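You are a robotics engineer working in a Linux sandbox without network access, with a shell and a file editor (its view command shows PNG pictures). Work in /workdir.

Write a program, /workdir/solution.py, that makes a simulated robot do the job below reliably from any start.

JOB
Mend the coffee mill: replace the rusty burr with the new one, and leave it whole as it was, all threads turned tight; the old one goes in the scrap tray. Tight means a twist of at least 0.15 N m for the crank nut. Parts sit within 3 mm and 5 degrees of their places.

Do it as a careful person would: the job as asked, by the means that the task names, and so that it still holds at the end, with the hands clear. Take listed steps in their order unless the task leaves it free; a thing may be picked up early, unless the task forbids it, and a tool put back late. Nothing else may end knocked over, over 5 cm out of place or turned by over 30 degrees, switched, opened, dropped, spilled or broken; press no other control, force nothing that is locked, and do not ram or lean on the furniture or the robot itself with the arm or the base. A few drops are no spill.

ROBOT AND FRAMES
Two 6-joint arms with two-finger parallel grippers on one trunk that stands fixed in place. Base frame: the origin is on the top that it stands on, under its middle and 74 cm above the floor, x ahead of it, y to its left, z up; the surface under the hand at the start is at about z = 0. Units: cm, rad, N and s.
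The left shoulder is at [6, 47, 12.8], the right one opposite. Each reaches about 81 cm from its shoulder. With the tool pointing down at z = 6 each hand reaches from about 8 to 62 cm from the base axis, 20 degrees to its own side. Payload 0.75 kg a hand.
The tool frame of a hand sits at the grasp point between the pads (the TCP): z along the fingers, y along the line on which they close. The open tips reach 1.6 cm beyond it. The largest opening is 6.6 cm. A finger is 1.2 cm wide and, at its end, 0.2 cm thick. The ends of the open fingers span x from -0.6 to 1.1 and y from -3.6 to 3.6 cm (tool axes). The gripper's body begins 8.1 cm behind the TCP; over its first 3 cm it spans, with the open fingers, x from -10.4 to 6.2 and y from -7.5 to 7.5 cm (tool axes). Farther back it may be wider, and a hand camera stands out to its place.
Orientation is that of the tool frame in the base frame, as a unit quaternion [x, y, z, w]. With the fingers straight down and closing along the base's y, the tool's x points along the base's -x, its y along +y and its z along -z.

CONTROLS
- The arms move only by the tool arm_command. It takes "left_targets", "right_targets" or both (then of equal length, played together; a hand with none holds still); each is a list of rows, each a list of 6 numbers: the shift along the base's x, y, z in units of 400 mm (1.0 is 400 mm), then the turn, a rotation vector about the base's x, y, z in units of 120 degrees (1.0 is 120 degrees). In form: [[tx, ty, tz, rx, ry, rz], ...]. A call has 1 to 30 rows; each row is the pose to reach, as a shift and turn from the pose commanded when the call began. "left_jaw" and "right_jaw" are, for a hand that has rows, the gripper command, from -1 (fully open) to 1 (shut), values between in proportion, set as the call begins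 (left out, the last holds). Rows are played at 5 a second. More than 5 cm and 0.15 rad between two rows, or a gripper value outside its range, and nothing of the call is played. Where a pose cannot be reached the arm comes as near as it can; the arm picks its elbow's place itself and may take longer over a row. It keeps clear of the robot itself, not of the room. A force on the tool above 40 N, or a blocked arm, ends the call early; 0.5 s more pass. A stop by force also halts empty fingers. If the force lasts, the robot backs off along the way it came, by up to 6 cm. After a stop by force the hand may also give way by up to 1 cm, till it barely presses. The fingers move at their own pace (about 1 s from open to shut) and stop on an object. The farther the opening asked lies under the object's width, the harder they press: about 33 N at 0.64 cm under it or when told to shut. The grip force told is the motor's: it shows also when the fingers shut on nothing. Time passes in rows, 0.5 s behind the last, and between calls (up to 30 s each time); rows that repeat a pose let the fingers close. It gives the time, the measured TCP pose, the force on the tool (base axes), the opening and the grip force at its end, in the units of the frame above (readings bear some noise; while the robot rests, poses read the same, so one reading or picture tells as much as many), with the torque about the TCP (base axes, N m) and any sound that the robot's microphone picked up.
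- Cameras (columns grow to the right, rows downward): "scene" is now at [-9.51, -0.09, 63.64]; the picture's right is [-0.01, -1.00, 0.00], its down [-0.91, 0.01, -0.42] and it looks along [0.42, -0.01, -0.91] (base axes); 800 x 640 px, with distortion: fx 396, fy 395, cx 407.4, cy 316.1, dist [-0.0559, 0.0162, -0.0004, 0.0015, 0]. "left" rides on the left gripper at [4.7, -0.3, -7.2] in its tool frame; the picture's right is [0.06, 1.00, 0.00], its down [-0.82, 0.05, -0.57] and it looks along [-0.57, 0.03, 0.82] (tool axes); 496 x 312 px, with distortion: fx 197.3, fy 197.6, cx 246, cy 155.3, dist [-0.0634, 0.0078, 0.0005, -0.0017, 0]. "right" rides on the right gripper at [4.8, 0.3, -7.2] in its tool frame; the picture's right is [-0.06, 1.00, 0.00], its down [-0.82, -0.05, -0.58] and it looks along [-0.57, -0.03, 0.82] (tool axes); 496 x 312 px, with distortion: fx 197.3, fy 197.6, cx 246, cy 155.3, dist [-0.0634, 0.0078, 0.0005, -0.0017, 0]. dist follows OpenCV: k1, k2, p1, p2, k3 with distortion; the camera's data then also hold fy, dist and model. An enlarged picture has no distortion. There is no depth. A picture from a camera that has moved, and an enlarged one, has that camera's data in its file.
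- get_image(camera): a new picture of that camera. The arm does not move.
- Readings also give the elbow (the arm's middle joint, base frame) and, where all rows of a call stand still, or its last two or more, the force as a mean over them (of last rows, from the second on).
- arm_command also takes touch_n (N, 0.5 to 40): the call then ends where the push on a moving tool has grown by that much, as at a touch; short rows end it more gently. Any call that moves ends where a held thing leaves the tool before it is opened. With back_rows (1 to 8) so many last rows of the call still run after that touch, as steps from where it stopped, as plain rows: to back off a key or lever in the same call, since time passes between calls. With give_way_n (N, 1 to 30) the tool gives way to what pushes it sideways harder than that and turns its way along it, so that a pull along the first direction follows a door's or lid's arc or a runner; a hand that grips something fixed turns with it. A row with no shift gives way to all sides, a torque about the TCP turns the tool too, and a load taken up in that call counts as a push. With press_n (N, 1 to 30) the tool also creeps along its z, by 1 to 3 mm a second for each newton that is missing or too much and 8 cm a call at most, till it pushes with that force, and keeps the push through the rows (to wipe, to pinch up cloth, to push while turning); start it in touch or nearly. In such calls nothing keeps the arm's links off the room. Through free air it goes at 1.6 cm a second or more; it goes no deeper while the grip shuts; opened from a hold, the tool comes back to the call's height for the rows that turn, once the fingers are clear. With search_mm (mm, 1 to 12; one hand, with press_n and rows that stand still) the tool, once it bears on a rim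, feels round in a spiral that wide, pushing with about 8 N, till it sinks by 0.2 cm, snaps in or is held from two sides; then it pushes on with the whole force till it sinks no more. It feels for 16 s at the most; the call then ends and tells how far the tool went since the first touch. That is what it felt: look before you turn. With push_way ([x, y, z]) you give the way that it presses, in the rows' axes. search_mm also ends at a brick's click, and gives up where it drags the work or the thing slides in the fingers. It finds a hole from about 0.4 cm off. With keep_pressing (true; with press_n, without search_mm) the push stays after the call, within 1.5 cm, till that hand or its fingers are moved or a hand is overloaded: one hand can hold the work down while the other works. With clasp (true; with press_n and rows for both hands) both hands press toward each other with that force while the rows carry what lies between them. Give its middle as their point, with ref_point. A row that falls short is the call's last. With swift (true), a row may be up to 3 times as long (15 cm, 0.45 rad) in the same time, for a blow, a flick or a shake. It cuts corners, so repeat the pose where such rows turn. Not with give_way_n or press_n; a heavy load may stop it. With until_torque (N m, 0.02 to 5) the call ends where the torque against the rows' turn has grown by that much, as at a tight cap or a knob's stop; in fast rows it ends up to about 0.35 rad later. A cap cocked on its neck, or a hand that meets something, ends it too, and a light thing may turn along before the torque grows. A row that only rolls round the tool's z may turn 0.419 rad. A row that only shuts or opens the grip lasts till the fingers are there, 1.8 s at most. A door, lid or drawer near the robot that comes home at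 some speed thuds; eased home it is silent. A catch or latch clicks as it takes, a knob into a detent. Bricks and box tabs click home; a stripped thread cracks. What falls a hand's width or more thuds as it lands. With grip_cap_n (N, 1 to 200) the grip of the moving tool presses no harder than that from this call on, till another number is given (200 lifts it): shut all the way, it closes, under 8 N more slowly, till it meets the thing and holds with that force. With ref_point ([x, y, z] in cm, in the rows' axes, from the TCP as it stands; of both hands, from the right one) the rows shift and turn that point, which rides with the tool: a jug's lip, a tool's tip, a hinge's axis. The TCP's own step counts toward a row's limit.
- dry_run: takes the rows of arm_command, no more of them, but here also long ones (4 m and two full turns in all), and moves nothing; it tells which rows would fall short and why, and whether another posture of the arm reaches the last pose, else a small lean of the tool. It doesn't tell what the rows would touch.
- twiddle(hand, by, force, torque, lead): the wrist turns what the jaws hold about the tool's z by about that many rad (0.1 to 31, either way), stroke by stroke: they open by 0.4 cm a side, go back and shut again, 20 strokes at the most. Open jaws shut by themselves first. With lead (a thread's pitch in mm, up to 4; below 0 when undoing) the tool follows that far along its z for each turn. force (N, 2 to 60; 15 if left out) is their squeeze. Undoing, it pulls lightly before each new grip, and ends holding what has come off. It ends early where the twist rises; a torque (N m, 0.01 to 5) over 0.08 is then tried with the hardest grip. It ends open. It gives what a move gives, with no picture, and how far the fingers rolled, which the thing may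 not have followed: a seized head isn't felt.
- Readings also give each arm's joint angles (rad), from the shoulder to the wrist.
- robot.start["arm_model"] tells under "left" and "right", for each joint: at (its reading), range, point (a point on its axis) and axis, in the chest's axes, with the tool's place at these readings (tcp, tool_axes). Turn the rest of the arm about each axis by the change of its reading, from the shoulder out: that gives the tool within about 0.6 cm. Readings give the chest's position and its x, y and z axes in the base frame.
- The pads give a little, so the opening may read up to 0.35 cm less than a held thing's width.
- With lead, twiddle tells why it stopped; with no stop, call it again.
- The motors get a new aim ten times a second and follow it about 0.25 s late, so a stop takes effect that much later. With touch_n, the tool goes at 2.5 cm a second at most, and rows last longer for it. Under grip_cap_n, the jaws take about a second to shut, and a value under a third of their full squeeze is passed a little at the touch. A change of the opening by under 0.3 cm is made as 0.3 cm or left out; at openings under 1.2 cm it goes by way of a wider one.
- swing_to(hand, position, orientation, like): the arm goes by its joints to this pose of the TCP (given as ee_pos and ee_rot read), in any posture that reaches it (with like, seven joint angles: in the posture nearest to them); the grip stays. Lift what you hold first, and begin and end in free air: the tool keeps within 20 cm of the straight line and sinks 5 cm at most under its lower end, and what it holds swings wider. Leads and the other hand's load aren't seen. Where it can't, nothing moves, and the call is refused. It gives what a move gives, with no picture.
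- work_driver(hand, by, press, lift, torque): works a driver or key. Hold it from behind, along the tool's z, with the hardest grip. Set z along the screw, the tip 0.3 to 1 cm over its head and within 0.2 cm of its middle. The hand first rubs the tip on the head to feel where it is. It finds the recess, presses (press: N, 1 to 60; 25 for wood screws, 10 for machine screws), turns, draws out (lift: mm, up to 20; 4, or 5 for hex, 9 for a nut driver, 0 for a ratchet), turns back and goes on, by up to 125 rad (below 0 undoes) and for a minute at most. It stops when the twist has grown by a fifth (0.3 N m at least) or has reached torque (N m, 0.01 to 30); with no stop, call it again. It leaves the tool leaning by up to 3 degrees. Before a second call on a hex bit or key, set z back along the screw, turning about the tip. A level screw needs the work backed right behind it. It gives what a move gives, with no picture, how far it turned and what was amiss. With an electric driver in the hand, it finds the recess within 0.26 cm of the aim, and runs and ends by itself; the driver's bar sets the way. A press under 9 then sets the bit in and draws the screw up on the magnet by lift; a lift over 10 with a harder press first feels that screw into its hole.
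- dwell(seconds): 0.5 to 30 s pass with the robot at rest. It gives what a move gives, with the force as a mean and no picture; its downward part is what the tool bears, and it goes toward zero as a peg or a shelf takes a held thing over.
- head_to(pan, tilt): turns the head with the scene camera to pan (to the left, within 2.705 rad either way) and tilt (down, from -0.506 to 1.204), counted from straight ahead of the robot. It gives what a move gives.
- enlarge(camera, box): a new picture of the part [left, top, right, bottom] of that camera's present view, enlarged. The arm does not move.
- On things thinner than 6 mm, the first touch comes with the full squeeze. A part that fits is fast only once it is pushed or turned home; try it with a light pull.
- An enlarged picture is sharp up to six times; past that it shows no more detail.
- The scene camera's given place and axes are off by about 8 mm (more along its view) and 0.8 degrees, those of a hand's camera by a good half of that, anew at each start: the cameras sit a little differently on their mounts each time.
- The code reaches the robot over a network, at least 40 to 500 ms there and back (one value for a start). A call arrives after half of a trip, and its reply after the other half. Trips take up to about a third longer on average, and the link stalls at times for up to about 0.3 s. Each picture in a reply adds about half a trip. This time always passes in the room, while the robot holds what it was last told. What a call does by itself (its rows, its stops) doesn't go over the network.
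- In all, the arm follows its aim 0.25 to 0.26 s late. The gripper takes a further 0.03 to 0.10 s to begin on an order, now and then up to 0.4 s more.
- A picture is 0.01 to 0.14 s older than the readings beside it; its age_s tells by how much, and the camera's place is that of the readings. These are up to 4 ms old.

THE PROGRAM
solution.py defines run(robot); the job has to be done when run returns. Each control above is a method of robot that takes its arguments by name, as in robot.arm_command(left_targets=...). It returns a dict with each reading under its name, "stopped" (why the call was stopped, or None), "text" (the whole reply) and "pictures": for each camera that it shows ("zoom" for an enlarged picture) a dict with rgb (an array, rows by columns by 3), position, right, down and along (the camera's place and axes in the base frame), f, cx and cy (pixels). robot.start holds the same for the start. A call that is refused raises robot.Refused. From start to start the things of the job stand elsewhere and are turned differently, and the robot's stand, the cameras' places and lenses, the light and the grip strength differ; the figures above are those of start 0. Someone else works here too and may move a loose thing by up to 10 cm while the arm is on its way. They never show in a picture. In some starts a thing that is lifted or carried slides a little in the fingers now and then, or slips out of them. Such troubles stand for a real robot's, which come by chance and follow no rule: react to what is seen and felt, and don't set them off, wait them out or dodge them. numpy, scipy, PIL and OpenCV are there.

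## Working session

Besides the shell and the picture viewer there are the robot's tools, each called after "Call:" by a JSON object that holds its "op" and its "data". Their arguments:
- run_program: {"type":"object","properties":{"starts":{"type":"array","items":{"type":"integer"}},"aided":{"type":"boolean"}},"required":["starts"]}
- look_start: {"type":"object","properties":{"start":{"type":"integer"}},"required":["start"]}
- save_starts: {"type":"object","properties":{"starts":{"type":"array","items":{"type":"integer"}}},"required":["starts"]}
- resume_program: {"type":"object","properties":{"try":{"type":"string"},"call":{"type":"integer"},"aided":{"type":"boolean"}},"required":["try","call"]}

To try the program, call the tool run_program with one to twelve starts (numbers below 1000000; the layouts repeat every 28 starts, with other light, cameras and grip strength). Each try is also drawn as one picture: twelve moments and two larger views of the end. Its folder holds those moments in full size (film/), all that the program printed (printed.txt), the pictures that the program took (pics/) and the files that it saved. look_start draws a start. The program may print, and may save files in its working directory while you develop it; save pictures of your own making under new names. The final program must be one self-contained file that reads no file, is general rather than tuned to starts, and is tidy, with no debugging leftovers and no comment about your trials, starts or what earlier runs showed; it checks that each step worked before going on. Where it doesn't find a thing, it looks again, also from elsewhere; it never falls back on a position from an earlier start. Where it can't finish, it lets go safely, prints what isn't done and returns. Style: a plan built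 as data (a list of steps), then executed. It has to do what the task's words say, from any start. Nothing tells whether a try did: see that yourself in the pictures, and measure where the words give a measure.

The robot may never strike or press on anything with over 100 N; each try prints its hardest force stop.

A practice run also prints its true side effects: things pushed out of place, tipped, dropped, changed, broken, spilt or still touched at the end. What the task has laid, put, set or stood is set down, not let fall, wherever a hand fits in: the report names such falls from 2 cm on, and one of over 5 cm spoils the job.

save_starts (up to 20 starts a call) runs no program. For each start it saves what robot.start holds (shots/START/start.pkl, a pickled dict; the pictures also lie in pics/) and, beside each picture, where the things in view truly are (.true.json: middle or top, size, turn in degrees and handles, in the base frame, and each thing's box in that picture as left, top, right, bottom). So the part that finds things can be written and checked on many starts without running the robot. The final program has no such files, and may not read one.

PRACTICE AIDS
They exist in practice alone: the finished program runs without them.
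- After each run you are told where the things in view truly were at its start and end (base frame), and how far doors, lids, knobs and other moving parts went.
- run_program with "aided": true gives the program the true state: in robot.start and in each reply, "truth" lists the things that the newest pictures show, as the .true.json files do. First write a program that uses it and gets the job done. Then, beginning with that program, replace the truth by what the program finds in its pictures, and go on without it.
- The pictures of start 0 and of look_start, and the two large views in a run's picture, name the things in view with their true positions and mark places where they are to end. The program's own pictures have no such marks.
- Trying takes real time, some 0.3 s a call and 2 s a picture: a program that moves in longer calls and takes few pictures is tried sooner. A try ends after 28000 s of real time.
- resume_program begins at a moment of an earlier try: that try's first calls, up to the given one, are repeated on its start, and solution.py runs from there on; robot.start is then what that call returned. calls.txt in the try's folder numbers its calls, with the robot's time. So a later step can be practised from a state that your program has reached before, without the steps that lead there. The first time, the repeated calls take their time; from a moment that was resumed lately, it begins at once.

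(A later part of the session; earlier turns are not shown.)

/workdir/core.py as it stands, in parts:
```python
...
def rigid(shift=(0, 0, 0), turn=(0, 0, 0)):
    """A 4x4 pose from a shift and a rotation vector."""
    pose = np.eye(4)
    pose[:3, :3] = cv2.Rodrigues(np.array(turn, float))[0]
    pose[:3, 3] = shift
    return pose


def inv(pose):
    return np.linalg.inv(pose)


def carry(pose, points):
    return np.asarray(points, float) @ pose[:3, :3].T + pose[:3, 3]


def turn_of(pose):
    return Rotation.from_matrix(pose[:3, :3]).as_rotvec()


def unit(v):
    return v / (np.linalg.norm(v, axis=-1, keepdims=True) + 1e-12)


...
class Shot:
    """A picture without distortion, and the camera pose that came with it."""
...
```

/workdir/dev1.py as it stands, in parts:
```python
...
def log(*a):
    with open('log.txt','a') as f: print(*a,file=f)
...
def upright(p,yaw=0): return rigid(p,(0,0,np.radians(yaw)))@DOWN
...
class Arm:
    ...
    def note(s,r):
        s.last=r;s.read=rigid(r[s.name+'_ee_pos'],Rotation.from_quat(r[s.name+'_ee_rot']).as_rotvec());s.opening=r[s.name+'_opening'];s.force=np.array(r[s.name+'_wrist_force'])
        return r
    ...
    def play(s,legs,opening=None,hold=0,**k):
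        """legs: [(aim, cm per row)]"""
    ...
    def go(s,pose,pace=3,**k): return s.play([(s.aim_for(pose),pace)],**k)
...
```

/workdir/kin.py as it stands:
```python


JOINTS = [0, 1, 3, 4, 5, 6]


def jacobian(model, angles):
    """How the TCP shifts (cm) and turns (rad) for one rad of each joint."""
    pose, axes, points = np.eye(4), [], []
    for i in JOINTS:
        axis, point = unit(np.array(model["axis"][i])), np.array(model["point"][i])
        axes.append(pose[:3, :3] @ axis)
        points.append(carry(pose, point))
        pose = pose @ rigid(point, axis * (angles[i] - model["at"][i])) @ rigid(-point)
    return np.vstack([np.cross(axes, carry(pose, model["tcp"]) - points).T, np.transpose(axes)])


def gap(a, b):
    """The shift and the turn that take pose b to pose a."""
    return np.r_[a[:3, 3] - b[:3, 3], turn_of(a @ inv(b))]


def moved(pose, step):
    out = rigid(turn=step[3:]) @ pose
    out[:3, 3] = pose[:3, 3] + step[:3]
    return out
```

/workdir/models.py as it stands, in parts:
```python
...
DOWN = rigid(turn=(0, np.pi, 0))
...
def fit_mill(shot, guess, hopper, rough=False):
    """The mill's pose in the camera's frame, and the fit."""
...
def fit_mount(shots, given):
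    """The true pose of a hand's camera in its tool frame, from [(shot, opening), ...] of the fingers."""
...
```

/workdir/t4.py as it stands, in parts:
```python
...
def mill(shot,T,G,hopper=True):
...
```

```bash
cd /workdir && cut -c1-400 runs/013_start8/log.txt
```

```text
arrive     t=   4.0 gap [ 0.08 -0.42  0.52 -1.04 -0.19  0.25] q [1290.  492.  876.   -9. 1789. 2330.] F [-2.8 -9.3 -1.6]
roll       t=   5.6 gap [-0.02 -0.17  0.11 -0.46 -0.23 -0.23] q [1292.  492.  890.   -3. 1768. 1295.] F [-0.8 -3.3 -1.1]
roll       t=   7.2 gap [-0.19 -0.12  0.11 -0.33  0.34 -0.25] q [1292.  492.  888.    3. 1768.  250.] F [-2.4 -2.5 -1.4]
roll       t=   8.8 gap [-0.2  -0.3   0.21 -0.78  0.71 -0.26] q [1290.  492.  887.    7. 1780. -799.] F [ -6.  -17.5  -9. ]
roll       t=  10.4 gap [-0.08 -0.27  0.26 -1.26  0.46 -0.34] q [ 1290.   504.   862.     2.  1798. -1847.] F [ 0.8 -3.4  0.3]
back       t=  14.0 gap [ 0.02 -0.21 -0.54 -1.75 -0.05 -0.  ] q [1293.  506.  888.  -10. 1775. 2337.] F [-2.2 -8.2 -5.5]
['every row is in reach']
['right hand would fall short: row 1 (row 1: joint 5 at its end (1 is at the shoulder); short by 33.7 cm and 0.0 rad; no clear posture reaches the last pose from here)']
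[]
swing      t=  15.0 gap [ 0.01  0.08 -0.55 -0.92  0.    0.1 ] q [1293.  506.  890.   -3. 1761. 2337.] F [1.5 6.5 4.9]
roll       t=  16.6 gap [-0.08  0.12 -0.82 -0.92  0.23 -0.23] q [1293.  506.  899.    0. 1754. 1295.] F [0.1 3.8 2.7]
roll       t=  18.2 gap [-0.03  0.09 -0.87 -0.84  0.31 -0.1 ] q [1292.  506.  899.    2. 1754.  246.] F [3.3 9.6 5.7]
roll       t=  19.9 gap [ 0.   -0.   -0.89 -1.26  0.33 -0.26] q [1292.  506.  901.    0. 1759. -799.] F [ -5.2 -14.6  -7.8]
roll       t=  21.5 gap [ 0.05 -0.04 -0.88 -1.26  0.34 -0.34] q [ 1292.   506.   899.    -3.  1759. -1845.] F [-2.1 -8.2 -3.4]
back       t=  25.1 gap [ 0.07  0.03 -0.85 -1.16  0.28  0.1 ] q [1292.  506.  897.   -2. 1758. 2335.] F [-1.3 -7.1 -3.5]
up         t=  26.5 gap [ 0.01 -0.04 -0.58 -0.97  0.16  0.1 ] q [1292.  541.  728.   -2. 1888. 2335.] F [ -5.3 -20.4 -11.1]
down2      t=  27.7 gap [ 0.13  0.32 -2.08 -2.68  0.62  0.15] q [1292.  541.  883.   -2. 1765. 2335.] F [ 6.2 21.6  6.1]
up         t=  29.1 gap [-0.01 -0.04 -0.69 -1.06  0.22  0.16] q [1292.  541.  733.   -2. 1887. 2335.] F [ -5.  -19.3 -10.5]
down2      t=  30.3 gap [ 0.12  0.33 -2.21 -2.68  0.62  0.25] q [1292.  539.  888.   -2. 1761. 2335.] F [ 6.1 22.   7. ]
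up         t=  31.7 gap [ 0.   -0.05 -0.68 -1.06  0.22  0.16] q [1292.  539.  733.   -2. 1887. 2335.] F [ -6.  -19.3 -10.7]
down2      t=  32.9 gap [ 0.1   0.31 -2.26 -2.78  0.68  0.1 ] q [1292.  539.  892.   -2. 1761. 2335.] F [ 6.4 22.2  6.6]
up         t=  34.4 gap [ 0.   -0.05 -0.62 -1.02  0.06  0.25] q [1292.  539.  731.   -2. 1887. 2335.] F [ -5.6 -20.3 -10.8]
down4      t=  36.0 gap [ 0.1   0.27 -2.2  -2.78  0.68  0.1 ] q [1292.  539.  890.   -2. 1763. 2335.] F [ 6.8 22.1  7.8]
up         t=  37.4 gap [-0.03 -0.06 -0.63 -0.97  0.16  0.16] q [1292.  539.  733.   -2. 1887. 2335.] F [ -5.5 -21.3 -10.6]
down4      t=  39.0 gap [ 0.1   0.31 -2.16 -2.68  0.62  0.1 ] q [1292.  539.  888.   -2. 1763. 2335.] F [ 6.4 21.3  6.9]
up         t=  40.5 gap [ 0.02 -0.05 -0.63 -1.02  0.06  0.16] q [1292.  539.  733.   -2. 1885. 2335.] F [ -5.3 -20.6 -10.4]
down4      t=  42.1 gap [ 0.09  0.32 -2.15 -2.68  0.62  0.1 ] q [1292.  538.  888.   -2. 1761. 2335.] F [ 6.3 21.   6.8]
up         t=  43.5 gap [-0.02 -0.06 -0.64 -0.97  0.16  0.16] q [1292.  538.  735.   -2. 1885. 2335.] F [ -5.6 -20.   -9.9]
down8      t=  45.9 gap [ 0.08  0.28 -2.27 -2.78  0.68  0.1 ] q [1292.  538.  894.   -2. 1759. 2335.] F [ 6.  22.   7.5]
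up         t=  47.3 gap [-0.02 -0.09 -0.63 -1.02  0.06  0.16] q [1292.  538.  735.   -2. 1887. 2335.] F [ -6.8 -19.9 -10.5]
down8      t=  49.7 gap [ 0.1   0.3  -2.13 -2.68  0.62  0.15] q [1292.  538.  890.   -2. 1761. 2335.] F [ 7.2 20.5  6.6]
up         t=  51.1 gap [-0.01 -0.07 -0.61 -0.97  0.16  0.25] q [1292.  538.  733.   -2. 1887. 2335.] F [ -5.8 -19.6 -11.1]
down8      t=  53.5 gap [ 0.1   0.33 -1.95 -2.48  0.51  0.16] q [1292.  538.  883.   -2. 1765. 2335.] F [ 6.3 19.   6.4]
['fingers rolled: 0.0', 'strokes: 0', 'stopped: the jaws are shut, and hold nothing']
tw         t=  59.5 gap [ 0.02  0.26 -2.12 -2.47  0.76  0.1 ] q [1292.  532.  897.    2. 1758. 2335.] F [1.9 8.4 0. ]
```

```bash
cd /workdir && cat core.py models.py kin.py dev1.py - > solution.py <<'EOF'
def run(robot):
    out=[]
    for name in ('right','left'):
        A=Arm(robot,name);M=robot.start['arm_model'][name]
        J=lambda:jacobian(M,A.last[name+'_joint angles'])
        A.go(upright([32,42*A.side,28]))
        P=upright([32,42*A.side,28])
        r=A.note(robot.swing_to(hand=name,position=P[:3,3].tolist(),orientation=Rotation.from_matrix(P[:3,:3]).as_quat().tolist(),like=A.last[name+'_joint angles']));A.aim=P
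        for d,z in ((25,22),(25,9),(35,9),(42,9),(49,9),(49,16),(49,22),(42,22),(35,22)):
            P=upright([6+d*.97,A.side*(47-d*.243),z]);A.go(P);J0=J()
            dd=np.array([.03,.085,.045,.04,.04,.04]);res=[]
            for sg in (1,-1):
                A.play([(moved(P,J0@(-sg*dd)),4)],hold=2);A.play([(moved(P,J0@(-sg*dd*k/4)),9) for k in (3,2,1,0)],hold=1)
                res.append(1000*np.linalg.solve(J(),gap(A.aim,A.read)))
            log(name[0],d,z,'s',np.round((res[0]+res[1])/2).astype(int),'f',np.round((res[0]-res[1])/2).astype(int),'q',np.array(A.last[name+'_joint angles'])[[1,3,5]])
        A.go(upright([32,42*A.side,28]))
EOF
```

```text
(no output)
```

Call:
{"op": "run_program", "data": {"starts": [8,11,3], "aided": true}}

```text
start 8: the program ran to its end; ended at 141 s after 96 calls; force stops 0; side effects: none; picture: runs/014_start8/film.png
truly, at the start (base frame, cm): coffee mill middle [19.5, 0.0, 8.6], turned 90.0 degrees; new burr middle [35.3, -37.5, 1.5], turned -159.0 degrees; bean hopper middle [19.5, 0.0, 10.1], turned 90.0 degrees; setting ring middle [19.5, 0.0, 14.0], turned 90.0 degrees; mill crank middle [19.5, 2.2, 16.0], turned 90.0 degrees; crank nut middle [19.5, 0.0, 16.7], turned 90.0 degrees; rusty burr middle [19.5, 0.0, 8.8], turned 90.0 degrees; scrap tray top [33.1, 29.5, 0.4], turned 81.0 degrees; scrap tray middle [33.1, 29.5, 1.3], turned 81.0 degrees; spares tray middle [21.3, -30.2, 0.8], turned 84.0 degrees
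truly, at the end (base frame, cm): coffee mill middle [19.5, 0.0, 8.6], turned 90.0 degrees; new burr middle [35.3, -37.5, 1.5], turned -159.0 degrees; bean hopper middle [19.5, 0.0, 10.1], turned 90.0 degrees; setting ring middle [19.5, 0.0, 14.0], turned 90.0 degrees; mill crank middle [19.5, 2.2, 16.0], turned 90.0 degrees; crank nut middle [19.5, 0.0, 16.7], turned 90.0 degrees; rusty burr middle [19.5, 0.0, 8.8], turned 90.0 degrees; scrap tray top [33.1, 29.5, 0.4], turned 81.0 degrees; scrap tray middle [33.1, 29.5, 1.3], turned 81.0 degrees; spares tray middle [21.3, -30.2, 0.8], turned 84.0 degrees

start 11: the program ran to its end; ended at 143 s after 96 calls; force stops 0; side effects: none; picture: runs/014_start11/film.png
truly, at the start (base frame, cm): coffee mill middle [19.5, 0.0, 8.6], turned 90.0 degrees; new burr middle [22.3, -41.5, 1.5], turned -150.0 degrees; bean hopper middle [19.5, 0.0, 10.1], turned 90.0 degrees; setting ring middle [19.5, 0.0, 14.0], turned 90.0 degrees; mill crank middle [19.5, 2.2, 16.0], turned 90.0 degrees; crank nut middle [19.5, 0.0, 16.7], turned 90.0 degrees; rusty burr middle [19.5, 0.0, 8.8], turned 90.0 degrees; scrap tray top [33.2, 30.6, 0.4], turned 91.0 degrees; scrap tray middle [33.2, 30.6, 1.3], turned 91.0 degrees; spares tray middle [22.9, -32.2, 0.8], turned 64.0 degrees
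truly, at the end (base frame, cm): coffee mill middle [19.5, 0.0, 8.6], turned 90.0 degrees; new burr middle [22.3, -41.5, 1.5], turned -150.0 degrees; bean hopper middle [19.5, 0.0, 10.1], turned 90.0 degrees; setting ring middle [19.5, 0.0, 14.0], turned 90.0 degrees; mill crank middle [19.5, 2.2, 16.0], turned 90.0 degrees; crank nut middle [19.5, 0.0, 16.7], turned 90.0 degrees; rusty burr middle [19.5, 0.0, 8.8], turned 90.0 degrees; scrap tray top [33.2, 30.6, 0.4], turned 91.0 degrees; scrap tray middle [33.2, 30.6, 1.3], turned 91.0 degrees; spares tray middle [22.9, -32.2, 0.8], turned 64.0 degrees

start 3: the program ran to its end; ended at 140 s after 96 calls; force stops 0; side effects: none; picture: runs/014_start3/film.png
truly, at the start (base frame, cm): coffee mill middle [19.5, 5.0, 8.6], turned 90.0 degrees; new burr middle [36.1, -28.7, 1.5], turned 145.0 degrees; bean hopper middle [19.5, 5.0, 10.1], turned 90.0 degrees; setting ring middle [19.5, 5.0, 14.0], turned 90.0 degrees; mill crank middle [19.5, 7.2, 16.0], turned 90.0 degrees; crank nut middle [19.5, 5.0, 16.7], turned 90.0 degrees; rusty burr middle [19.5, 5.0, 8.8], turned 90.0 degrees; scrap tray top [23.4, 38.1, 0.4], turned 84.0 degrees; scrap tray middle [23.4, 38.1, 1.3], turned 84.0 degrees; spares tray middle [20.8, -26.8, 0.8], turned 74.0 degrees
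truly, at the end (base frame, cm): coffee mill middle [19.5, 5.0, 8.6], turned 90.0 degrees; new burr middle [36.1, -28.7, 1.5], turned 145.0 degrees; bean hopper middle [19.5, 5.0, 10.1], turned 90.0 degrees; setting ring middle [19.5, 5.0, 14.0], turned 90.0 degrees; mill crank middle [19.5, 7.2, 16.0], turned 90.0 degrees; crank nut middle [19.5, 5.0, 16.7], turned 90.0 degrees; rusty burr middle [19.5, 5.0, 8.8], turned 90.0 degrees; scrap tray top [23.4, 38.1, 0.4], turned 84.0 degrees; scrap tray middle [23.4, 38.1, 1.3], turned 84.0 degrees; spares tray middle [20.8, -26.8, 0.8], turned 74.0 degrees
```

```bash
cd /workdir && cat runs/014_start*/log.txt
```

```text
r 25 22 s [ -1  -8 -10   1   2  -4] f [ 1 13  7  6  6  0] q [-0.34  1.98  1.54]
r 25 9 s [  0 -11  -5   1   0   0] f [ 2 13  8  4  5  4] q [-0.21  2.32  1.08]
r 35 9 s [ -2 -18  -6   5   1   0] f [ 4 17  6  1  4  5] q [0.11 1.97 1.12]
r 42 9 s [ -3 -26  -1   5  -4  -3] f [ 2 20  5  3  3  2] q [0.33 1.67 1.2 ]
r 49 9 s [  1 -29  -3  -1  -2   2] f [ 1 23  1  5  6  0] q [0.56 1.31 1.34]
r 49 16 s [  1 -25  -6   1   3   0] f [ 2 21  5  4  6 -1] q [0.52 1.14 1.55]
r 49 22 s [  1 -25  -2  -1   0  -1] f [ 3 19  4  3  3  3] q [0.54 0.89 1.76]
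r 42 22 s [  0 -21  -6   0   1  -3] f [ 3 21  4  2  7  2] q [0.25 1.34 1.61]
r 35 22 s [ -1 -17  -7   2   2   0] f [ 4 17  6  1  6  2] q [0.   1.65 1.54]
l 25 22 s [  0 -13  -7   1   1  -2] f [ 3 13  7  0  3  1] q [-0.33  1.98  1.54]
l 25 9 s [ -2 -10  -6   1   1  -3] f [ 0 15  4  6  6 -2] q [-0.22  2.32  1.08]
l 35 9 s [  1 -19  -5  -1  -1   3] f [ 2 16  8  4  2  2] q [0.11 1.97 1.12]
l 42 9 s [  1 -22  -6   0   0   0] f [ 2 18  8  3  4  4] q [0.32 1.68 1.2 ]
l 49 9 s [  0 -27  -4  -1  -1  -2] f [ 2 21  4  5  5  1] q [0.56 1.31 1.34]
l 49 16 s [ -2 -27  -6   2   0  -5] f [ 3 24 -2  2  8  4] q [0.52 1.13 1.55]
l 49 22 s [  0 -26  -5   1  -1   0] f [ 2 22  4  3  3  9] q [0.54 0.9  1.77]
l 42 22 s [  0 -23  -5  -1   0   1] f [ 0 22  2  4  9  3] q [0.25 1.34 1.61]
l 35 22 s [  1 -16  -6   0   0   1] f [ 0 18  4  6  6  4] q [0.   1.64 1.54]
r 25 22 s [  2 -11  -7  -1  -1  -2] f [ 6 13  9  2  3  5] q [-0.34  1.98  1.54]
r 25 9 s [  3 -12  -6  -3   0   5] f [ 4 18  8  1  4  8] q [-0.21  2.33  1.08]
r 35 9 s [  1 -18  -7  -1   1   1] f [ 3 18  6  3  6  1] q [0.11 1.97 1.12]
r 42 9 s [ -1 -24  -1   1  -2   0] f [ 2 18  9  3  5  0] q [0.32 1.67 1.2 ]
r 49 9 s [ -1 -26  -6   2   1  -3] f [ 2 25  0  3  9  1] q [0.56 1.31 1.34]
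r 49 16 s [ -2 -25 -10   0   3  -1] f [ 1 24  5  5  5  6] q [0.52 1.14 1.55]
r 49 22 s [  1 -29  -1   0  -4   1] f [ 2 24 -2  3  7  2] q [0.55 0.89 1.77]
r 42 22 s [  2 -21  -7  -2   2   4] f [ 3 19  7  3  7  5] q [0.25 1.34 1.61]
r 35 22 s [  0 -17  -7   0  -1  -1] f [ 4 16 10 -1  2 10] q [0.   1.65 1.54]
l 25 22 s [  1 -10  -5   1  -1  -1] f [ 0 12  7  5  4  3] q [-0.34  1.98  1.54]
l 25 9 s [ -1 -11  -5   1   0   2] f [ 0 11  6  5  5  0] q [-0.22  2.32  1.08]
l 35 9 s [  1 -19  -7   2   3   2] f [ 0 17  5  1  3  0] q [0.11 1.97 1.11]
l 42 9 s [  0 -20  -5   0  -3   0] f [ 3 16  7  2  3  4] q [0.32 1.68 1.2 ]
l 49 9 s [  1 -27   0  -1  -1   2] f [ 2 22 -2  0  6  3] q [0.56 1.3  1.34]
l 49 16 s [ -2 -30   6   2  -8  -5] f [ 1 20  7  4  2  2] q [0.52 1.13 1.55]
l 49 22 s [  1 -25  -4   1   0   3] f [ 3 23 -3  1  9  4] q [0.54 0.89 1.77]
l 42 22 s [  0 -21  -2  -1  -4  -1] f [ 3 16  7  1  4  2] q [0.24 1.34 1.61]
l 35 22 s [ -3 -19  -2   3  -3  -6] f [ 3 16  3  2  6  4] q [0.   1.64 1.55]
r 25 22 s [ -2 -13  -4   2   0  -2] f [ 4 12 10  2  1  8] q [-0.33  1.98  1.54]
r 25 9 s [  2 -10  -5  -2   0   6] f [ 6 15  7  0  3  7] q [-0.21  2.32  1.07]
r 35 9 s [  2 -19  -4   1   0   2] f [ 3 16  9 -1  1  7] q [0.11 1.97 1.11]
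r 42 9 s [ -1 -24  -6   1  -2  -2] f [ 3 22  1  2  4  5] q [0.33 1.67 1.2 ]
r 49 9 s [  1 -25  -5  -1   1   2] f [ 2 22  4  3  3  0] q [0.56 1.31 1.33]
r 49 16 s [  0 -25  -7   2   2   2] f [ 3 25  1  2  7  5] q [0.52 1.13 1.55]
r 49 22 s [  0 -27  -5   1   1  -2] f [ 4 26  2  2  7  4] q [0.55 0.9  1.77]
r 42 22 s [  0 -23   0   1  -2  -1] f [ 1 22  1  4  7  0] q [0.25 1.33 1.61]
r 35 22 s [ -1 -17  -5   0  -1  -1] f [ 3 18  6  3  4  3] q [0.   1.65 1.54]
l 25 22 s [ -1 -11  -8   1   1  -2] f [ 3 15  7  2  5  2] q [-0.34  1.98  1.54]
l 25 9 s [ 2 -9 -8 -3  3  5] f [ 2 15  7  2  5  2] q [-0.22  2.33  1.07]
l 35 9 s [  2 -18  -5  -4  -3   2] f [ 2 18  8  3  5  2] q [0.11 1.97 1.12]
l 42 9 s [  0 -23  -6  -1   1   0] f [ 3 20  6  3  2  3] q [0.33 1.68 1.2 ]
l 49 9 s [  0 -28   0  -1  -3   1] f [ 3 26  1  3  6  3] q [0.56 1.3  1.34]
l 49 16 s [  0 -25  -8  -2   3   0] f [ 2 23  6  5  5  3] q [0.52 1.14 1.55]
l 49 22 s [  1 -31   3   0  -5  -1] f [ 2 22  5  4  4  3] q [0.55 0.89 1.77]
l 42 22 s [  0 -24  -1   1  -2   2] f [ 5 22  3  0  8  5] q [0.25 1.33 1.61]
l 35 22 s [  1 -17  -6  -1   0   4] f [ 2 19  4  4  5  3] q [0.   1.65 1.54]
```

```bash
cd /workdir && cat > arm.py <<'EOF'


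# ---------------------------------------------------------------- the arms

JOINTS = [0, 1, 3, 4, 5, 6]


def jacobian(model, angles):
    """How the TCP shifts (cm) and turns (rad) for one rad of each joint."""
    pose, axes, points = np.eye(4), [], []
    for i, angle in zip(JOINTS, angles):
        axis, point = unit(np.array(model["axis"][i])), np.array(model["point"][i])
        axes.append(pose[:3, :3] @ axis)
        points.append(carry(pose, point))
        pose = pose @ rigid(point, axis * (angle - model["at"][i])) @ rigid(-point)
    return np.vstack([np.cross(axes, carry(pose, model["tcp"]) - points).T, np.transpose(axes)])


def gap(a, b):
    """The shift and the turn that take pose b to pose a."""
    return np.r_[a[:3, 3] - b[:3, 3], turn_of(a @ inv(b))]


def moved(pose, step):
    out = rigid(turn=step[3:]) @ pose
    out[:3, 3] = pose[:3, 3] + step[:3]
    return out


def between(a, b, pace, turn_pace, least=1):
    """Evenly spaced poses after a, up to b."""
    step = gap(b, a)
    count = max(least, int(np.ceil(max(np.linalg.norm(step[:3]) / pace, np.linalg.norm(step[3:]) / turn_pace))))
    return [moved(a, step * (i + 1) / count) for i in range(count)]


class Arm:
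    def __init__(self, robot, name):
        self.robot, self.name, self.side = robot, name, 1 if name == "left" else -1
        self.model = robot.start["arm_model"][name]
        self.note(robot.start)
        self.aim = self.read.copy()
        self.skew, self.trim, self.way = np.eye(4), np.zeros(6), np.ones(6)

    def note(self, reply):
        self.last, key = reply, self.name + "_"
        self.read = rigid(reply[key + "ee_pos"], Rotation.from_quat(reply[key + "ee_rot"]).as_rotvec())
        self.angles = np.array(reply[key + "joint angles"])[JOINTS]
        self.opening = reply[key + "opening"]
        return reply

    @property
    def pose(self):
        return self.skew @ self.read

    def lead(self, slopes, way):
        """How far (rad) each joint's aim must lie from it, to move that way against weight and friction."""
        reach = np.linalg.norm(slopes[:2, 0])
        middle = np.array([0, -0.52 * reach, -5, 0, 0, 0])
        friction = np.array([2.5, 2 + 0.42 * reach, 6, 2.5, 5, 3.5])
        return (middle + friction * way) / 1000 + self.trim

    def send(self, aims, opening=None, **options):
        if opening is not None:
            options[self.name + "_jaw"] = float(np.clip(1 - opening / 3.3, -1, 1))
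        while aims:
            part, aims = aims[:30], aims[30:]
            rows = [(gap(aim, self.aim) / np.repeat([40, np.radians(120)], 3)).tolist() for aim in part]
            reply = self.note(self.robot.arm_command(**{self.name + "_targets": rows}, **options))
            self.aim = part[-1]
            if reply["stopped"]:
                self.aim = self.read.copy()
                break
        return reply

    def follow(self, path, hold=1, rest=False, **options):
        """Moves through true poses, one a row, each joint led against its friction."""
        at, angles, aims = self.read, self.angles, [self.aim]
        mark = angles.copy()
        for pose in path:
            pose = inv(self.skew) @ pose
            angles = angles + np.linalg.solve(jacobian(self.model, angles), gap(pose, at))
            turned = np.abs(angles - mark) > 0.003
            self.way = np.where(turned, np.sign(angles - mark), self.way)
            mark = np.where(turned, angles, mark)
            slopes, at = jacobian(self.model, angles), pose
            aims += between(aims[-1], moved(pose, slopes @ self.lead(slopes, self.way)), 4.9, 0.145)
        aims += aims[-1:] * hold
        if rest:
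            self.way = np.zeros(6)
            aims.append(moved(at, slopes @ self.lead(slopes, 0)))
        return self.send(aims[1:], **options)

    def go(self, *poses, pace=3.0, **options):
        path = [self.pose]
        for pose in poses:
            path += between(path[-1], pose, pace, 0.12)
        return self.follow(path[1:], **options)

    def sync(self):
        """Makes the commanded pose a known one."""
        slopes = jacobian(self.model, self.angles)
        aim = moved(self.read, slopes @ self.lead(slopes, 0))
        self.note(self.robot.swing_to(hand=self.name, position=aim[:3, 3].tolist(),
                                      orientation=Rotation.from_matrix(aim[:3, :3]).as_quat().tolist(),
                                      like=self.last[self.name + "_joint angles"]))
        self.aim = aim
EOF
cat > dev2.py <<'EOF'


import pickle, time
np.set_printoptions(precision=2,suppress=True,linewidth=170)
LOG=[]
def log(*a):
    with open('log.txt','a') as f: print(*a,file=f)
def tru(r,name):
    for t in r['truth']:
        if t['name']==name and 'centre' in t: return t
def upright(p,yaw=0): return rigid(p,(0,0,np.radians(yaw)))@DOWN
def diff(a,b): return np.r_[a[:3,3]-b[:3,3],np.degrees(turn_of(a@inv(b)))]
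def txt(r): return [l for l in r['text'].split('\n') if not l.startswith(('left_','right_','chest','head','time_s'))]
EOF
cat core.py models.py arm.py dev2.py - > solution.py <<'EOF'
def run(robot):
    rng=np.random.default_rng(0)
    A=Arm(robot,'right');A.sync()
    A.go(upright([32,42*A.side,28]))
    for rows,back in ((1,1),(3,1),(8,1),(3,2),(8,2)):
        for d,z in ((44,21),(49,20),(35,6)):
            P=upright([6+d*.97+rng.normal(),A.side*(47-d*.243)+rng.normal(),z]);A.trim[:]=0
            A.go(rigid([0,0,2])@P);s=''
            for it in range(4):
                J=jacobian(A.model,A.angles)
                B=moved(P,-J@(back*np.array([.012,.012,.025,.015,-.03,.015])))
                A.follow([B,B]+between(B,P,9,9,rows),hold=1,rest=True)
                e=gap(P,A.pose);q=np.linalg.solve(J,e);A.trim+=q*.8
                s+=' | '+' '.join('%3d'%v for v in np.round(q*1000))+' xy%.1f z%4.1f'%(10*np.linalg.norm(e[:2]),10*e[2])
            A.note(robot.dwell(seconds=2));e=gap(P,A.pose)
            log(rows,back,d,s,'| later xy%.1f z%4.1f'%(10*np.linalg.norm(e[:2]),10*e[2]))
EOF
```

```text
(no output)
```

Call:
{"op": "run_program", "data": {"starts": [8,11], "aided": true}}

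```text
start 8: the program ran to its end; ended at 212 s after 92 calls; force stops 0; side effects: none; picture: runs/015_start8/film.png
truly, at the start (base frame, cm): coffee mill middle [19.5, 0.0, 8.6], turned 90.0 degrees; new burr middle [35.3, -37.5, 1.5], turned -159.0 degrees; bean hopper middle [19.5, 0.0, 10.1], turned 90.0 degrees; setting ring middle [19.5, 0.0, 14.0], turned 90.0 degrees; mill crank middle [19.5, 2.2, 16.0], turned 90.0 degrees; crank nut middle [19.5, 0.0, 16.7], turned 90.0 degrees; rusty burr middle [19.5, 0.0, 8.8], turned 90.0 degrees; scrap tray top [33.1, 29.5, 0.4], turned 81.0 degrees; scrap tray middle [33.1, 29.5, 1.3], turned 81.0 degrees; spares tray middle [21.3, -30.2, 0.8], turned 84.0 degrees
truly, at the end (base frame, cm): coffee mill middle [19.5, 0.0, 8.6], turned 90.0 degrees; new burr middle [35.3, -37.5, 1.5], turned -159.0 degrees; bean hopper middle [19.5, 0.0, 10.1], turned 90.0 degrees; setting ring middle [19.5, 0.0, 14.0], turned 90.0 degrees; mill crank middle [19.5, 2.2, 16.0], turned 90.0 degrees; crank nut middle [19.5, 0.0, 16.7], turned 90.0 degrees; rusty burr middle [19.5, 0.0, 8.8], turned 90.0 degrees; scrap tray top [33.1, 29.5, 0.4], turned 81.0 degrees; spares tray middle [21.3, -30.2, 0.8], turned 84.0 degrees; scrap tray middle [33.1, 29.5, 1.3], turned 81.0 degrees

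start 11: the program ran to its end; ended at 214 s after 92 calls; force stops 0; side effects: none; picture: runs/015_start11/film.png
truly, at the start (base frame, cm): coffee mill middle [19.5, 0.0, 8.6], turned 90.0 degrees; new burr middle [22.3, -41.5, 1.5], turned -150.0 degrees; bean hopper middle [19.5, 0.0, 10.1], turned 90.0 degrees; setting ring middle [19.5, 0.0, 14.0], turned 90.0 degrees; mill crank middle [19.5, 2.2, 16.0], turned 90.0 degrees; crank nut middle [19.5, 0.0, 16.7], turned 90.0 degrees; rusty burr middle [19.5, 0.0, 8.8], turned 90.0 degrees; scrap tray top [33.2, 30.6, 0.4], turned 91.0 degrees; scrap tray middle [33.2, 30.6, 1.3], turned 91.0 degrees; spares tray middle [22.9, -32.2, 0.8], turned 64.0 degrees
truly, at the end (base frame, cm): coffee mill middle [19.5, 0.0, 8.6], turned 90.0 degrees; new burr middle [22.3, -41.5, 1.5], turned -150.0 degrees; bean hopper middle [19.5, 0.0, 10.1], turned 90.0 degrees; setting ring middle [19.5, 0.0, 14.0], turned 90.0 degrees; mill crank middle [19.5, 2.2, 16.0], turned 90.0 degrees; crank nut middle [19.5, 0.0, 16.7], turned 90.0 degrees; rusty burr middle [19.5, 0.0, 8.8], turned 90.0 degrees; scrap tray top [33.2, 30.6, 0.4], turned 91.0 degrees; spares tray middle [22.9, -32.2, 0.8], turned 64.0 degrees; scrap tray middle [33.2, 30.6, 1.3], turned 91.0 degrees
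```

```bash
cd /workdir && cat runs/015_start*/log.txt
```

```text
1 1 44  |   1   2  -1   0  -1  -1 xy0.8 z-0.7 |   2  -3   2  -2   0   0 xy0.6 z 0.7 |  -2   6  -3   1   1  -2 xy1.2 z-1.7 |  -5  -1   1   5  -3  -5 xy1.2 z 0.1 | later xy1.1 z-0.3
1 1 49  |  -1  -2   4   4  -3  -2 xy0.2 z-0.3 |   4  -3   5  -4  -2   1 xy1.2 z-0.3 |  -1   3  -5  -1   4   3 xy0.8 z-0.2 |  -1  -1   0   0   1   1 xy0.7 z 0.4 | later xy0.6 z 0.1
1 1 35  |  -1   3  -1   1   1   1 xy0.2 z-1.0 |   4   4   1  -4  -1   8 xy0.7 z-1.4 |   2  -3   3  -1  -2  -4 xy0.9 z 0.3 |  -5  -3   1   7   0  -5 xy0.8 z 0.7 | later xy0.7 z 0.6
3 1 44  |  -2   1   0   1   3  -6 xy0.9 z-0.4 |  -1  -4   5   3  -6   5 xy0.1 z 0.4 |   1   2  -3  -6   1  -3 xy0.9 z 0.3 |   0  -2   2   2   1   4 xy0.9 z 0.2 | later xy0.8 z-0.1
3 1 49  |  -1   2  -4  -2   2   1 xy0.8 z 0.3 |  -1  -7  10   3 -10   1 xy0.2 z 0.2 |   0   4  -6   1   6  -2 xy0.3 z-0.1 |   0   0  -2  -3   4  -2 xy0.9 z 0.3 | later xy0.6 z 0.1
3 1 35  |  -1  -2   5   2  -3  -6 xy1.0 z-0.4 |  -2   1  -1   3   1   0 xy0.4 z-0.1 |   3   4  -4  -6   4   9 xy0.5 z-0.2 |  -3  -1   2   4  -4  -5 xy0.5 z-0.1 | later xy0.4 z-0.3
8 1 44  |   0   0  -1  -4   3   2 xy0.8 z 0.6 |  -1  -2   5   5  -6   1 xy0.6 z-0.5 |   2   2  -3  -5   4  -2 xy0.2 z 0.1 |  -2  -1   2   4  -3   2 xy0.1 z-0.5 | later xy0.4 z-0.3
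8 1 49  |  -3  -6   9   3  -6  -3 xy1.1 z 0.0 |   1   3  -7  -2   4   1 xy0.7 z 0.5 |  -1   2  -2   3   6   1 xy0.6 z-0.3 |   2  -3   1  -6  -5   2 xy0.5 z 1.1 | later xy0.4 z 0.8
8 1 35  |   0   2   0  -1   3  -2 xy0.7 z-0.6 |   0  -3   6  -4  -8   6 xy0.6 z-0.5 |   0   1  -2   1   5  -4 xy0.4 z 0.3 |  -3   0   0   5  -1  -1 xy0.3 z-0.1 | later xy0.1 z-0.1
3 2 44  |  -1   0   2   2   0  -1 xy0.3 z-0.5 |   1  -2   1  -1  -1  -1 xy0.2 z 0.5 |  -1   1   2   1  -5   1 xy0.7 z-1.0 |   0   0   1  -1   2   2 xy0.6 z-0.1 | later xy0.4 z 0.1
3 2 49  |   0  -6   6   0  -6  -2 xy0.1 z 1.1 |  -1   3  -3   0   7  -3 xy0.8 z-0.5 |   1  -1   3  -1  -7   5 xy0.8 z-0.7 |  -1   1  -2   3   4   1 xy0.5 z 0.1 | later xy0.5 z-0.3
3 2 35  |   1   2   0   1   0   3 xy0.4 z-0.7 |   0   0   2  -1   3   0 xy1.2 z-0.4 |  -2  -4   5   3  -6  -6 xy0.4 z 0.1 |   1   2   0  -4   1   5 xy0.5 z-0.6 | later xy0.5 z-0.8
8 2 44  |  -2  -3   6   4  -4  -2 xy0.5 z-0.4 |   3  -1  -2  -6   4   3 xy0.7 z 1.0 |  -4   0  -1   6  -1  -3 xy0.6 z 0.2 |   0  -1  -1   1  -1   1 xy0.6 z 0.5 | later xy0.6 z 0.1
8 2 49  |  -1  -4   9  -3  -9  -1 xy0.8 z-0.7 |  -1  -3   1   2   2  -5 xy0.7 z 1.2 |   0   4  -4   2   2   6 xy0.7 z-0.7 |  -2  -1   1  -2   1  -6 xy1.5 z 0.5 | later xy1.4 z 0.3
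8 2 35  |  -1  -1   3   0  -3  -1 xy0.6 z-0.7 |  -1   1   0   1   3  -6 xy0.6 z-0.3 |   1  -2   1  -3  -1   7 xy0.2 z 0.4 |   2   0   0  -1  -2   0 xy0.6 z 0.0 | later xy0.5 z-0.2
1 1 44  |   2   1   4  -2   1  -2 xy0.8 z-1.8 |  -1   1   1   1  -4   3 xy0.8 z-0.7 |   1   0  -2   2   1  -5 xy0.7 z 0.5 |   1  -2   2  -1   2   7 xy1.1 z 0.3 | later xy0.8 z 0.6
1 1 49  |  -1   4  -5   5   4  -4 xy0.7 z-0.4 |   0  -6  13   0  -9   6 xy0.8 z-0.8 |   3   3  -8  -1   1   1 xy1.7 z 0.7 |   0   2  -3  -1   3  -2 xy0.3 z-0.2 | later xy0.3 z-0.5
1 1 35  |   3  -1   5  -1   0  -1 xy1.8 z-1.0 |   1   5  -1  -2  -1   8 xy0.3 z-1.3 |  -1  -3  -1   2   1  -6 xy0.3 z 1.1 |   0   0   1   3   0  -4 xy0.6 z-0.3 | later xy0.4 z-0.3
3 1 44  |   0   0  -1   1   3   2 xy0.4 z 0.2 |  -1  -3   5   2  -3  -1 xy0.6 z-0.3 |   4   1  -1  -2   0   4 xy1.5 z-0.2 |  -2   2  -3   1  -2  -2 xy1.3 z-0.2 | later xy1.4 z-0.2
3 1 49  |  -2   1   0   5   1  -4 xy0.3 z-0.7 |   2   0  -2  -5   0   2 xy0.5 z 0.9 |  -2  -2   5   5   0  -2 xy1.1 z-0.4 |   4   2  -4  -6   2   1 xy0.6 z-0.1 | later xy0.8 z-0.2
3 1 35  |  -1   0   4  -1   1   0 xy1.5 z-1.0 |  -2   3  -2   1   1  -4 xy0.7 z-0.5 |   0   0  -1   2   1   3 xy0.5 z 0.4 |   3   2  -3  -2   1   4 xy0.9 z 0.0 | later xy0.9 z-0.2
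8 1 44  |  -2   1  -3   2   1   0 xy0.6 z 0.2 |   2   0   2  -3   1   2 xy0.7 z-0.7 |   0   0  -1   2   0  -2 xy0.2 z 0.2 |   3  -5   3  -2   0   1 xy1.2 z 0.9 | later xy1.1 z 0.8
8 1 49  |  -1  -4   5   0  -1  -3 xy1.0 z 0.4 |   1   5  -3   0  -2   5 xy1.3 z-1.3 |   2   0  -4  -2   4   2 xy0.5 z 1.0 |  -3  -3   5   4  -3  -1 xy0.9 z 0.1 | later xy0.7 z-0.4
8 1 35  |   1   1   2  -1   2   1 xy1.0 z-0.8 |  -2   0   2   2  -3  -1 xy0.3 z-0.5 |  -2  -1  -1   0   2  -8 xy0.7 z 0.7 |   0   3   0   3   0   2 xy0.7 z-1.2 | later xy0.5 z-1.1
3 2 44  |   0  -1   3   0  -2   0 xy0.3 z-0.3 |  -1   0   0   1   1   1 xy0.4 z-0.2 |   1   2  -2  -1  -4   1 xy1.3 z-0.4 |  -3   2  -3   3   4  -3 xy0.7 z-0.1 | later xy0.7 z 0.1
3 2 49  |  -1   4  -6   2   4  -5 xy0.6 z-0.2 |  -1   0   3   1  -1   1 xy0.4 z-0.8 |   1  -1  -1   2   1   1 xy0.7 z 0.6 |   2  -4   4  -2  -6   0 xy0.8 z 0.8 | later xy0.6 z 0.1
3 2 35  |   1   1   4  -1  -1   4 xy1.4 z-1.4 |  -2   1   0   2  -2  -8 xy0.5 z-0.5 |   2   3  -1  -2   0   2 xy0.3 z-0.8 |   0  -3   1   0   2   0 xy0.7 z 0.9 | later xy0.6 z 0.9
8 2 44  |   1  -1   3   0   0  -1 xy0.8 z-0.4 |   0   4  -6  -1  -2   4 xy1.7 z 0.1 |  -1  -4   3   2   2  -3 xy1.3 z 0.8 |   0  -4   6   2  -3  -4 xy1.0 z-0.1 | later xy1.0 z-0.4
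8 2 49  |   0  -1   2   3   2  -4 xy0.8 z-0.2 |   1   0   1  -1  -4   5 xy0.8 z-0.1 |  -2   2  -4   0   4  -2 xy0.7 z 0.4 |  -1  -4  10   1  -2  -2 xy1.7 z-1.0 | later xy1.6 z-1.1
8 2 35  |   1   4   1   0   4   3 xy1.2 z-1.5 |  -1   1  -2   0   1  -7 xy0.6 z 0.1 |   2  -3   5  -1  -5   0 xy0.5 z-0.1 |  -1  -1   1   2  -1  -2 xy0.1 z 0.0 | later xy0.1 z-0.1
```

```bash
cd /workdir && cat >> dev2.py <<'EOF'
class Hand(Arm):
    def __init__(s,robot,name):
        super().__init__(robot,name)
        shot=Shot(robot.start['pictures'][name]);s.given=inv(s.read)@shot.pose
        s.mount,f=fit_mount([(shot,s.opening)],s.given);s.sync()
    def say(s,t,ref=None):
        r=s.last;log(f"{t} {s.name[0]} t={r['time_s']} p={s.pose[:3,3]} "+(f"err={diff(s.pose,ref)}" if ref is not None else "")+f" F={np.array(r[s.name+'_wrist_force'])} Tz={r[s.name+'_torque'][2]} o={s.opening} g={r[s.name+'_gripper_force']} {r['stopped'] or ''}")
    def look(s,box=(110,0,386,174),tag='',cam=None):
        r=s.robot.enlarge(camera=cam or s.name,box=list(box));p=dict(r['pictures']['zoom']);shot=Shot(p)
        if cam is None: s.read=shot.pose@inv(s.given)
        p.update(tag=tag,hand=s.name,cam=cam or s.name,truth=r.get('truth'),opening=s.opening,mount=s.mount,given=s.given,skew=s.skew,t=s.last['time_s']);LOG.append(p)
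        pickle.dump(p,open(f'p{len(LOG):03d}.pkl','wb'))
        return shot
    def sight(s,hopper=True,rough=False,tag='',**k):
        shot=s.look(tag=tag,**k);t=tru(LOG[-1],'coffee mill');mill=rigid(np.array(t['centre'])*[1,1,0],(0,0,np.radians(t['yaw']-90)))
        T,f=fit_mill(shot,inv(s.pose@s.mount)@mill,hopper,rough)
        old=s.pose;s.skew=mill@inv(T)@inv(s.mount)@inv(s.read);log('  sight',len(LOG),tag,'change',diff(s.pose,old),'share %.2f'%f.share,'mill',t['centre'],t['yaw'],t['tilt'])
        return mill[:3,3]
    def settle(s,P,tol=.08,tries=4,size=1,**k):
        for i in range(tries):
            J=jacobian(s.model,s.angles);B=moved(P,-J@(size*np.array([.010,.0,.02,.012,-.025,.012])))
            s.follow(between(s.pose,B,3,.12)+[B]+between(B,P,9,9,3),rest=True,**k)
            e=gap(P,s.pose);s.trim+=.25*np.linalg.solve(J,e)
            if np.linalg.norm(e[:2])<tol and abs(e[2])<2*tol: break
        return i+1
    def roll(s,deg,rise=0,pace=.3,hold=1,**k):
        n=int(np.ceil(abs(np.radians(deg))/pace))
        aims=[rigid([0,0,rise*i/n])@s.aim@rigid(turn=(0,0,-np.radians(deg)*i/n)) for i in range(1,n+1)]
        aims+=aims[-1:]*hold
        rows=[np.r_[0,0,rise/40*min(i,n)/n,-s.aim[:3,2]*deg/120*min(i,n)/n].tolist() for i in range(1,n+1+hold)]
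        r=s.note(s.robot.arm_command(**{s.name+'_targets':rows},**k));s.aim=s.read.copy() if r['stopped'] else aims[-1]
        return r
    def grip(s,o,**k): return s.send([s.aim]*2,opening=o,**k)
    def wait(s,t): return s.note(s.robot.dwell(seconds=t))
def show(A,names,tag='',box=(110,0,386,174),**k):
    A.look(box,tag=tag,**k)
    for t in LOG[-1]['truth'] or []:
        if any(n in t['name'] for n in names) and 'centre' in t: log('   TRUTH',len(LOG),t['name'],t['centre'],t['size'],'yaw',t['yaw'],'tilt',t['tilt'],t['foot_top_z'])
def setup(robot):
    m=np.array(tru(robot.start,'coffee mill')['centre'])*[1,1,0]
    R=Hand(robot,'right');L=Hand(robot,'left')
    A,B=(L,R) if m[1]>1 else (R,L)
    B.go(upright(m+[8,32*B.side,28]));A.go(upright(m+[-3,0,25]),rest=True)
    A.sight(True,True)
    A.go(upright(m+[-3.5,0,23]),rest=True);A.sight(True,True)
    return m,A,B
def keep(name,*things):
    for t in things:
        if isinstance(t,Arm): r,t.robot=t.robot,None
    pickle.dump(([t.__dict__ if isinstance(t,Arm) else t for t in things],len(LOG)),open(name+'.pkl','wb'))
    for t in things:
        if isinstance(t,Arm): t.robot=r
    log('KEPT',name)
def restore(robot,path):
    out=[];things,n=pickle.load(open(path,'rb'));LOG.extend([None]*n)
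    for t in things:
        if isinstance(t,dict) and 'skew' in t: h=Hand.__new__(Hand);h.__dict__=t;h.robot=robot;t=h
        out.append(t)
    return out
EOF
cat core.py models.py arm.py dev2.py - > solution.py <<'EOF'
def run(robot):
    m,A,B=setup(robot)
    y0=-70 if A.side<0 else -170
    A.go(upright(m+[0,0,21],y0),opening=4.0,rest=True);m=A.sight()
    z=17.95
    for i in range(13):
        P=upright(m+[0,0,z],y0);n=A.settle(P,size=.7 if i else 1);A.say(f'at{n}',P)
        A.grip(0,grip_cap_n=20);A.say('grip',P)
        A.roll(240,0);A.say('turn',P)
        show(A,['nut'],'tw')
        A.grip(4.0);A.roll(-240,0,.41);A.say('back',P)
        m=A.sight();t=tru(LOG[-1],'crank nut');log('   nut',t['centre'],t['yaw'],t['tilt'],'crank',tru(LOG[-1],'mill crank')['yaw'])
        z=t['centre'][2]+1.2
    keep('s1',m,A,B)
EOF
```

```text
(no output)
```

Call:
{"op": "run_program", "data": {"starts": [0,5], "aided": true}}

```text
start 0: the program ran to its end; ended at 202 s after 114 calls; force stops 0; side effects: none; picture: runs/016_start0/film.png
truly, at the start (base frame, cm): coffee mill middle [14.5, -5.0, 8.6], turned 90.0 degrees; new burr middle [22.8, -38.3, 1.9], turned 80.0 degrees; bean hopper middle [14.5, -5.0, 10.1], turned 90.0 degrees; setting ring middle [14.5, -5.0, 14.0], turned 90.0 degrees; mill crank middle [14.5, -2.8, 16.0], turned 90.0 degrees; crank nut middle [14.5, -5.0, 16.7], turned 90.0 degrees; rusty burr middle [14.5, -5.0, 8.8], turned 90.0 degrees; scrap tray top [25.3, 27.7, 0.4], turned 75.0 degrees; scrap tray middle [25.3, 27.7, 1.3], turned 75.0 degrees; spares tray middle [25.5, -38.5, 0.8], turned 99.0 degrees
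truly, at the end (base frame, cm): coffee mill middle [14.5, -5.0, 8.6], turned 90.0 degrees; new burr middle [22.8, -38.3, 1.9], turned 80.0 degrees; bean hopper middle [14.5, -5.0, 10.1], turned 90.0 degrees; setting ring middle [14.5, -5.0, 14.0], turned 90.0 degrees; mill crank middle [14.5, -2.7, 15.9], turned 90.0 degrees; crank nut middle [14.5, -5.0, 17.5], turned -169.0 degrees; rusty burr middle [14.5, -5.0, 8.8], turned 90.0 degrees; scrap tray top [25.3, 27.7, 0.4], turned 75.0 degrees; scrap tray middle [25.3, 27.7, 1.3], turned 75.0 degrees; spares tray middle [25.5, -38.5, 0.8], turned 99.0 degrees; coffee mill leaflet middle [-24.7, -13.0, 13.3], turned 88.0 degrees

start 5: the program ran to its end; ended at 250 s after 131 calls; force stops 0; side effects: none; picture: runs/016_start5/film.png
truly, at the start (base frame, cm): coffee mill middle [19.5, 0.0, 8.6], turned 90.0 degrees; new burr middle [35.2, -36.5, 1.5], turned 168.0 degrees; bean hopper middle [19.5, 0.0, 10.1], turned 90.0 degrees; setting ring middle [19.5, 0.0, 14.0], turned 90.0 degrees; mill crank middle [19.5, 2.2, 16.0], turned 90.0 degrees; crank nut middle [19.5, 0.0, 16.7], turned 90.0 degrees; rusty burr middle [19.5, 0.0, 8.8], turned 90.0 degrees; scrap tray top [24.3, 35.3, 0.4], turned 104.0 degrees; scrap tray middle [24.3, 35.3, 1.3], turned 104.0 degrees; spares tray middle [24.0, -28.7, 0.8], turned 89.0 degrees
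truly, at the end (base frame, cm): coffee mill middle [19.6, -0.2, 8.6], turned 90.0 degrees; new burr middle [35.2, -36.5, 1.5], turned 168.0 degrees; bean hopper middle [19.5, -0.3, 10.1], turned 89.0 degrees; setting ring middle [19.5, -0.3, 14.0], turned 89.0 degrees; mill crank middle [19.7, 2.1, 15.9], turned 88.0 degrees; crank nut middle [19.6, -0.2, 17.4], turned -103.0 degrees; rusty burr middle [19.6, -0.2, 8.8], turned 89.0 degrees; scrap tray top [24.3, 35.3, 0.4], turned 104.0 degrees; scrap tray middle [24.3, 35.3, 1.3], turned 104.0 degrees; spares tray middle [24.0, -28.7, 0.8], turned 89.0 degrees
```

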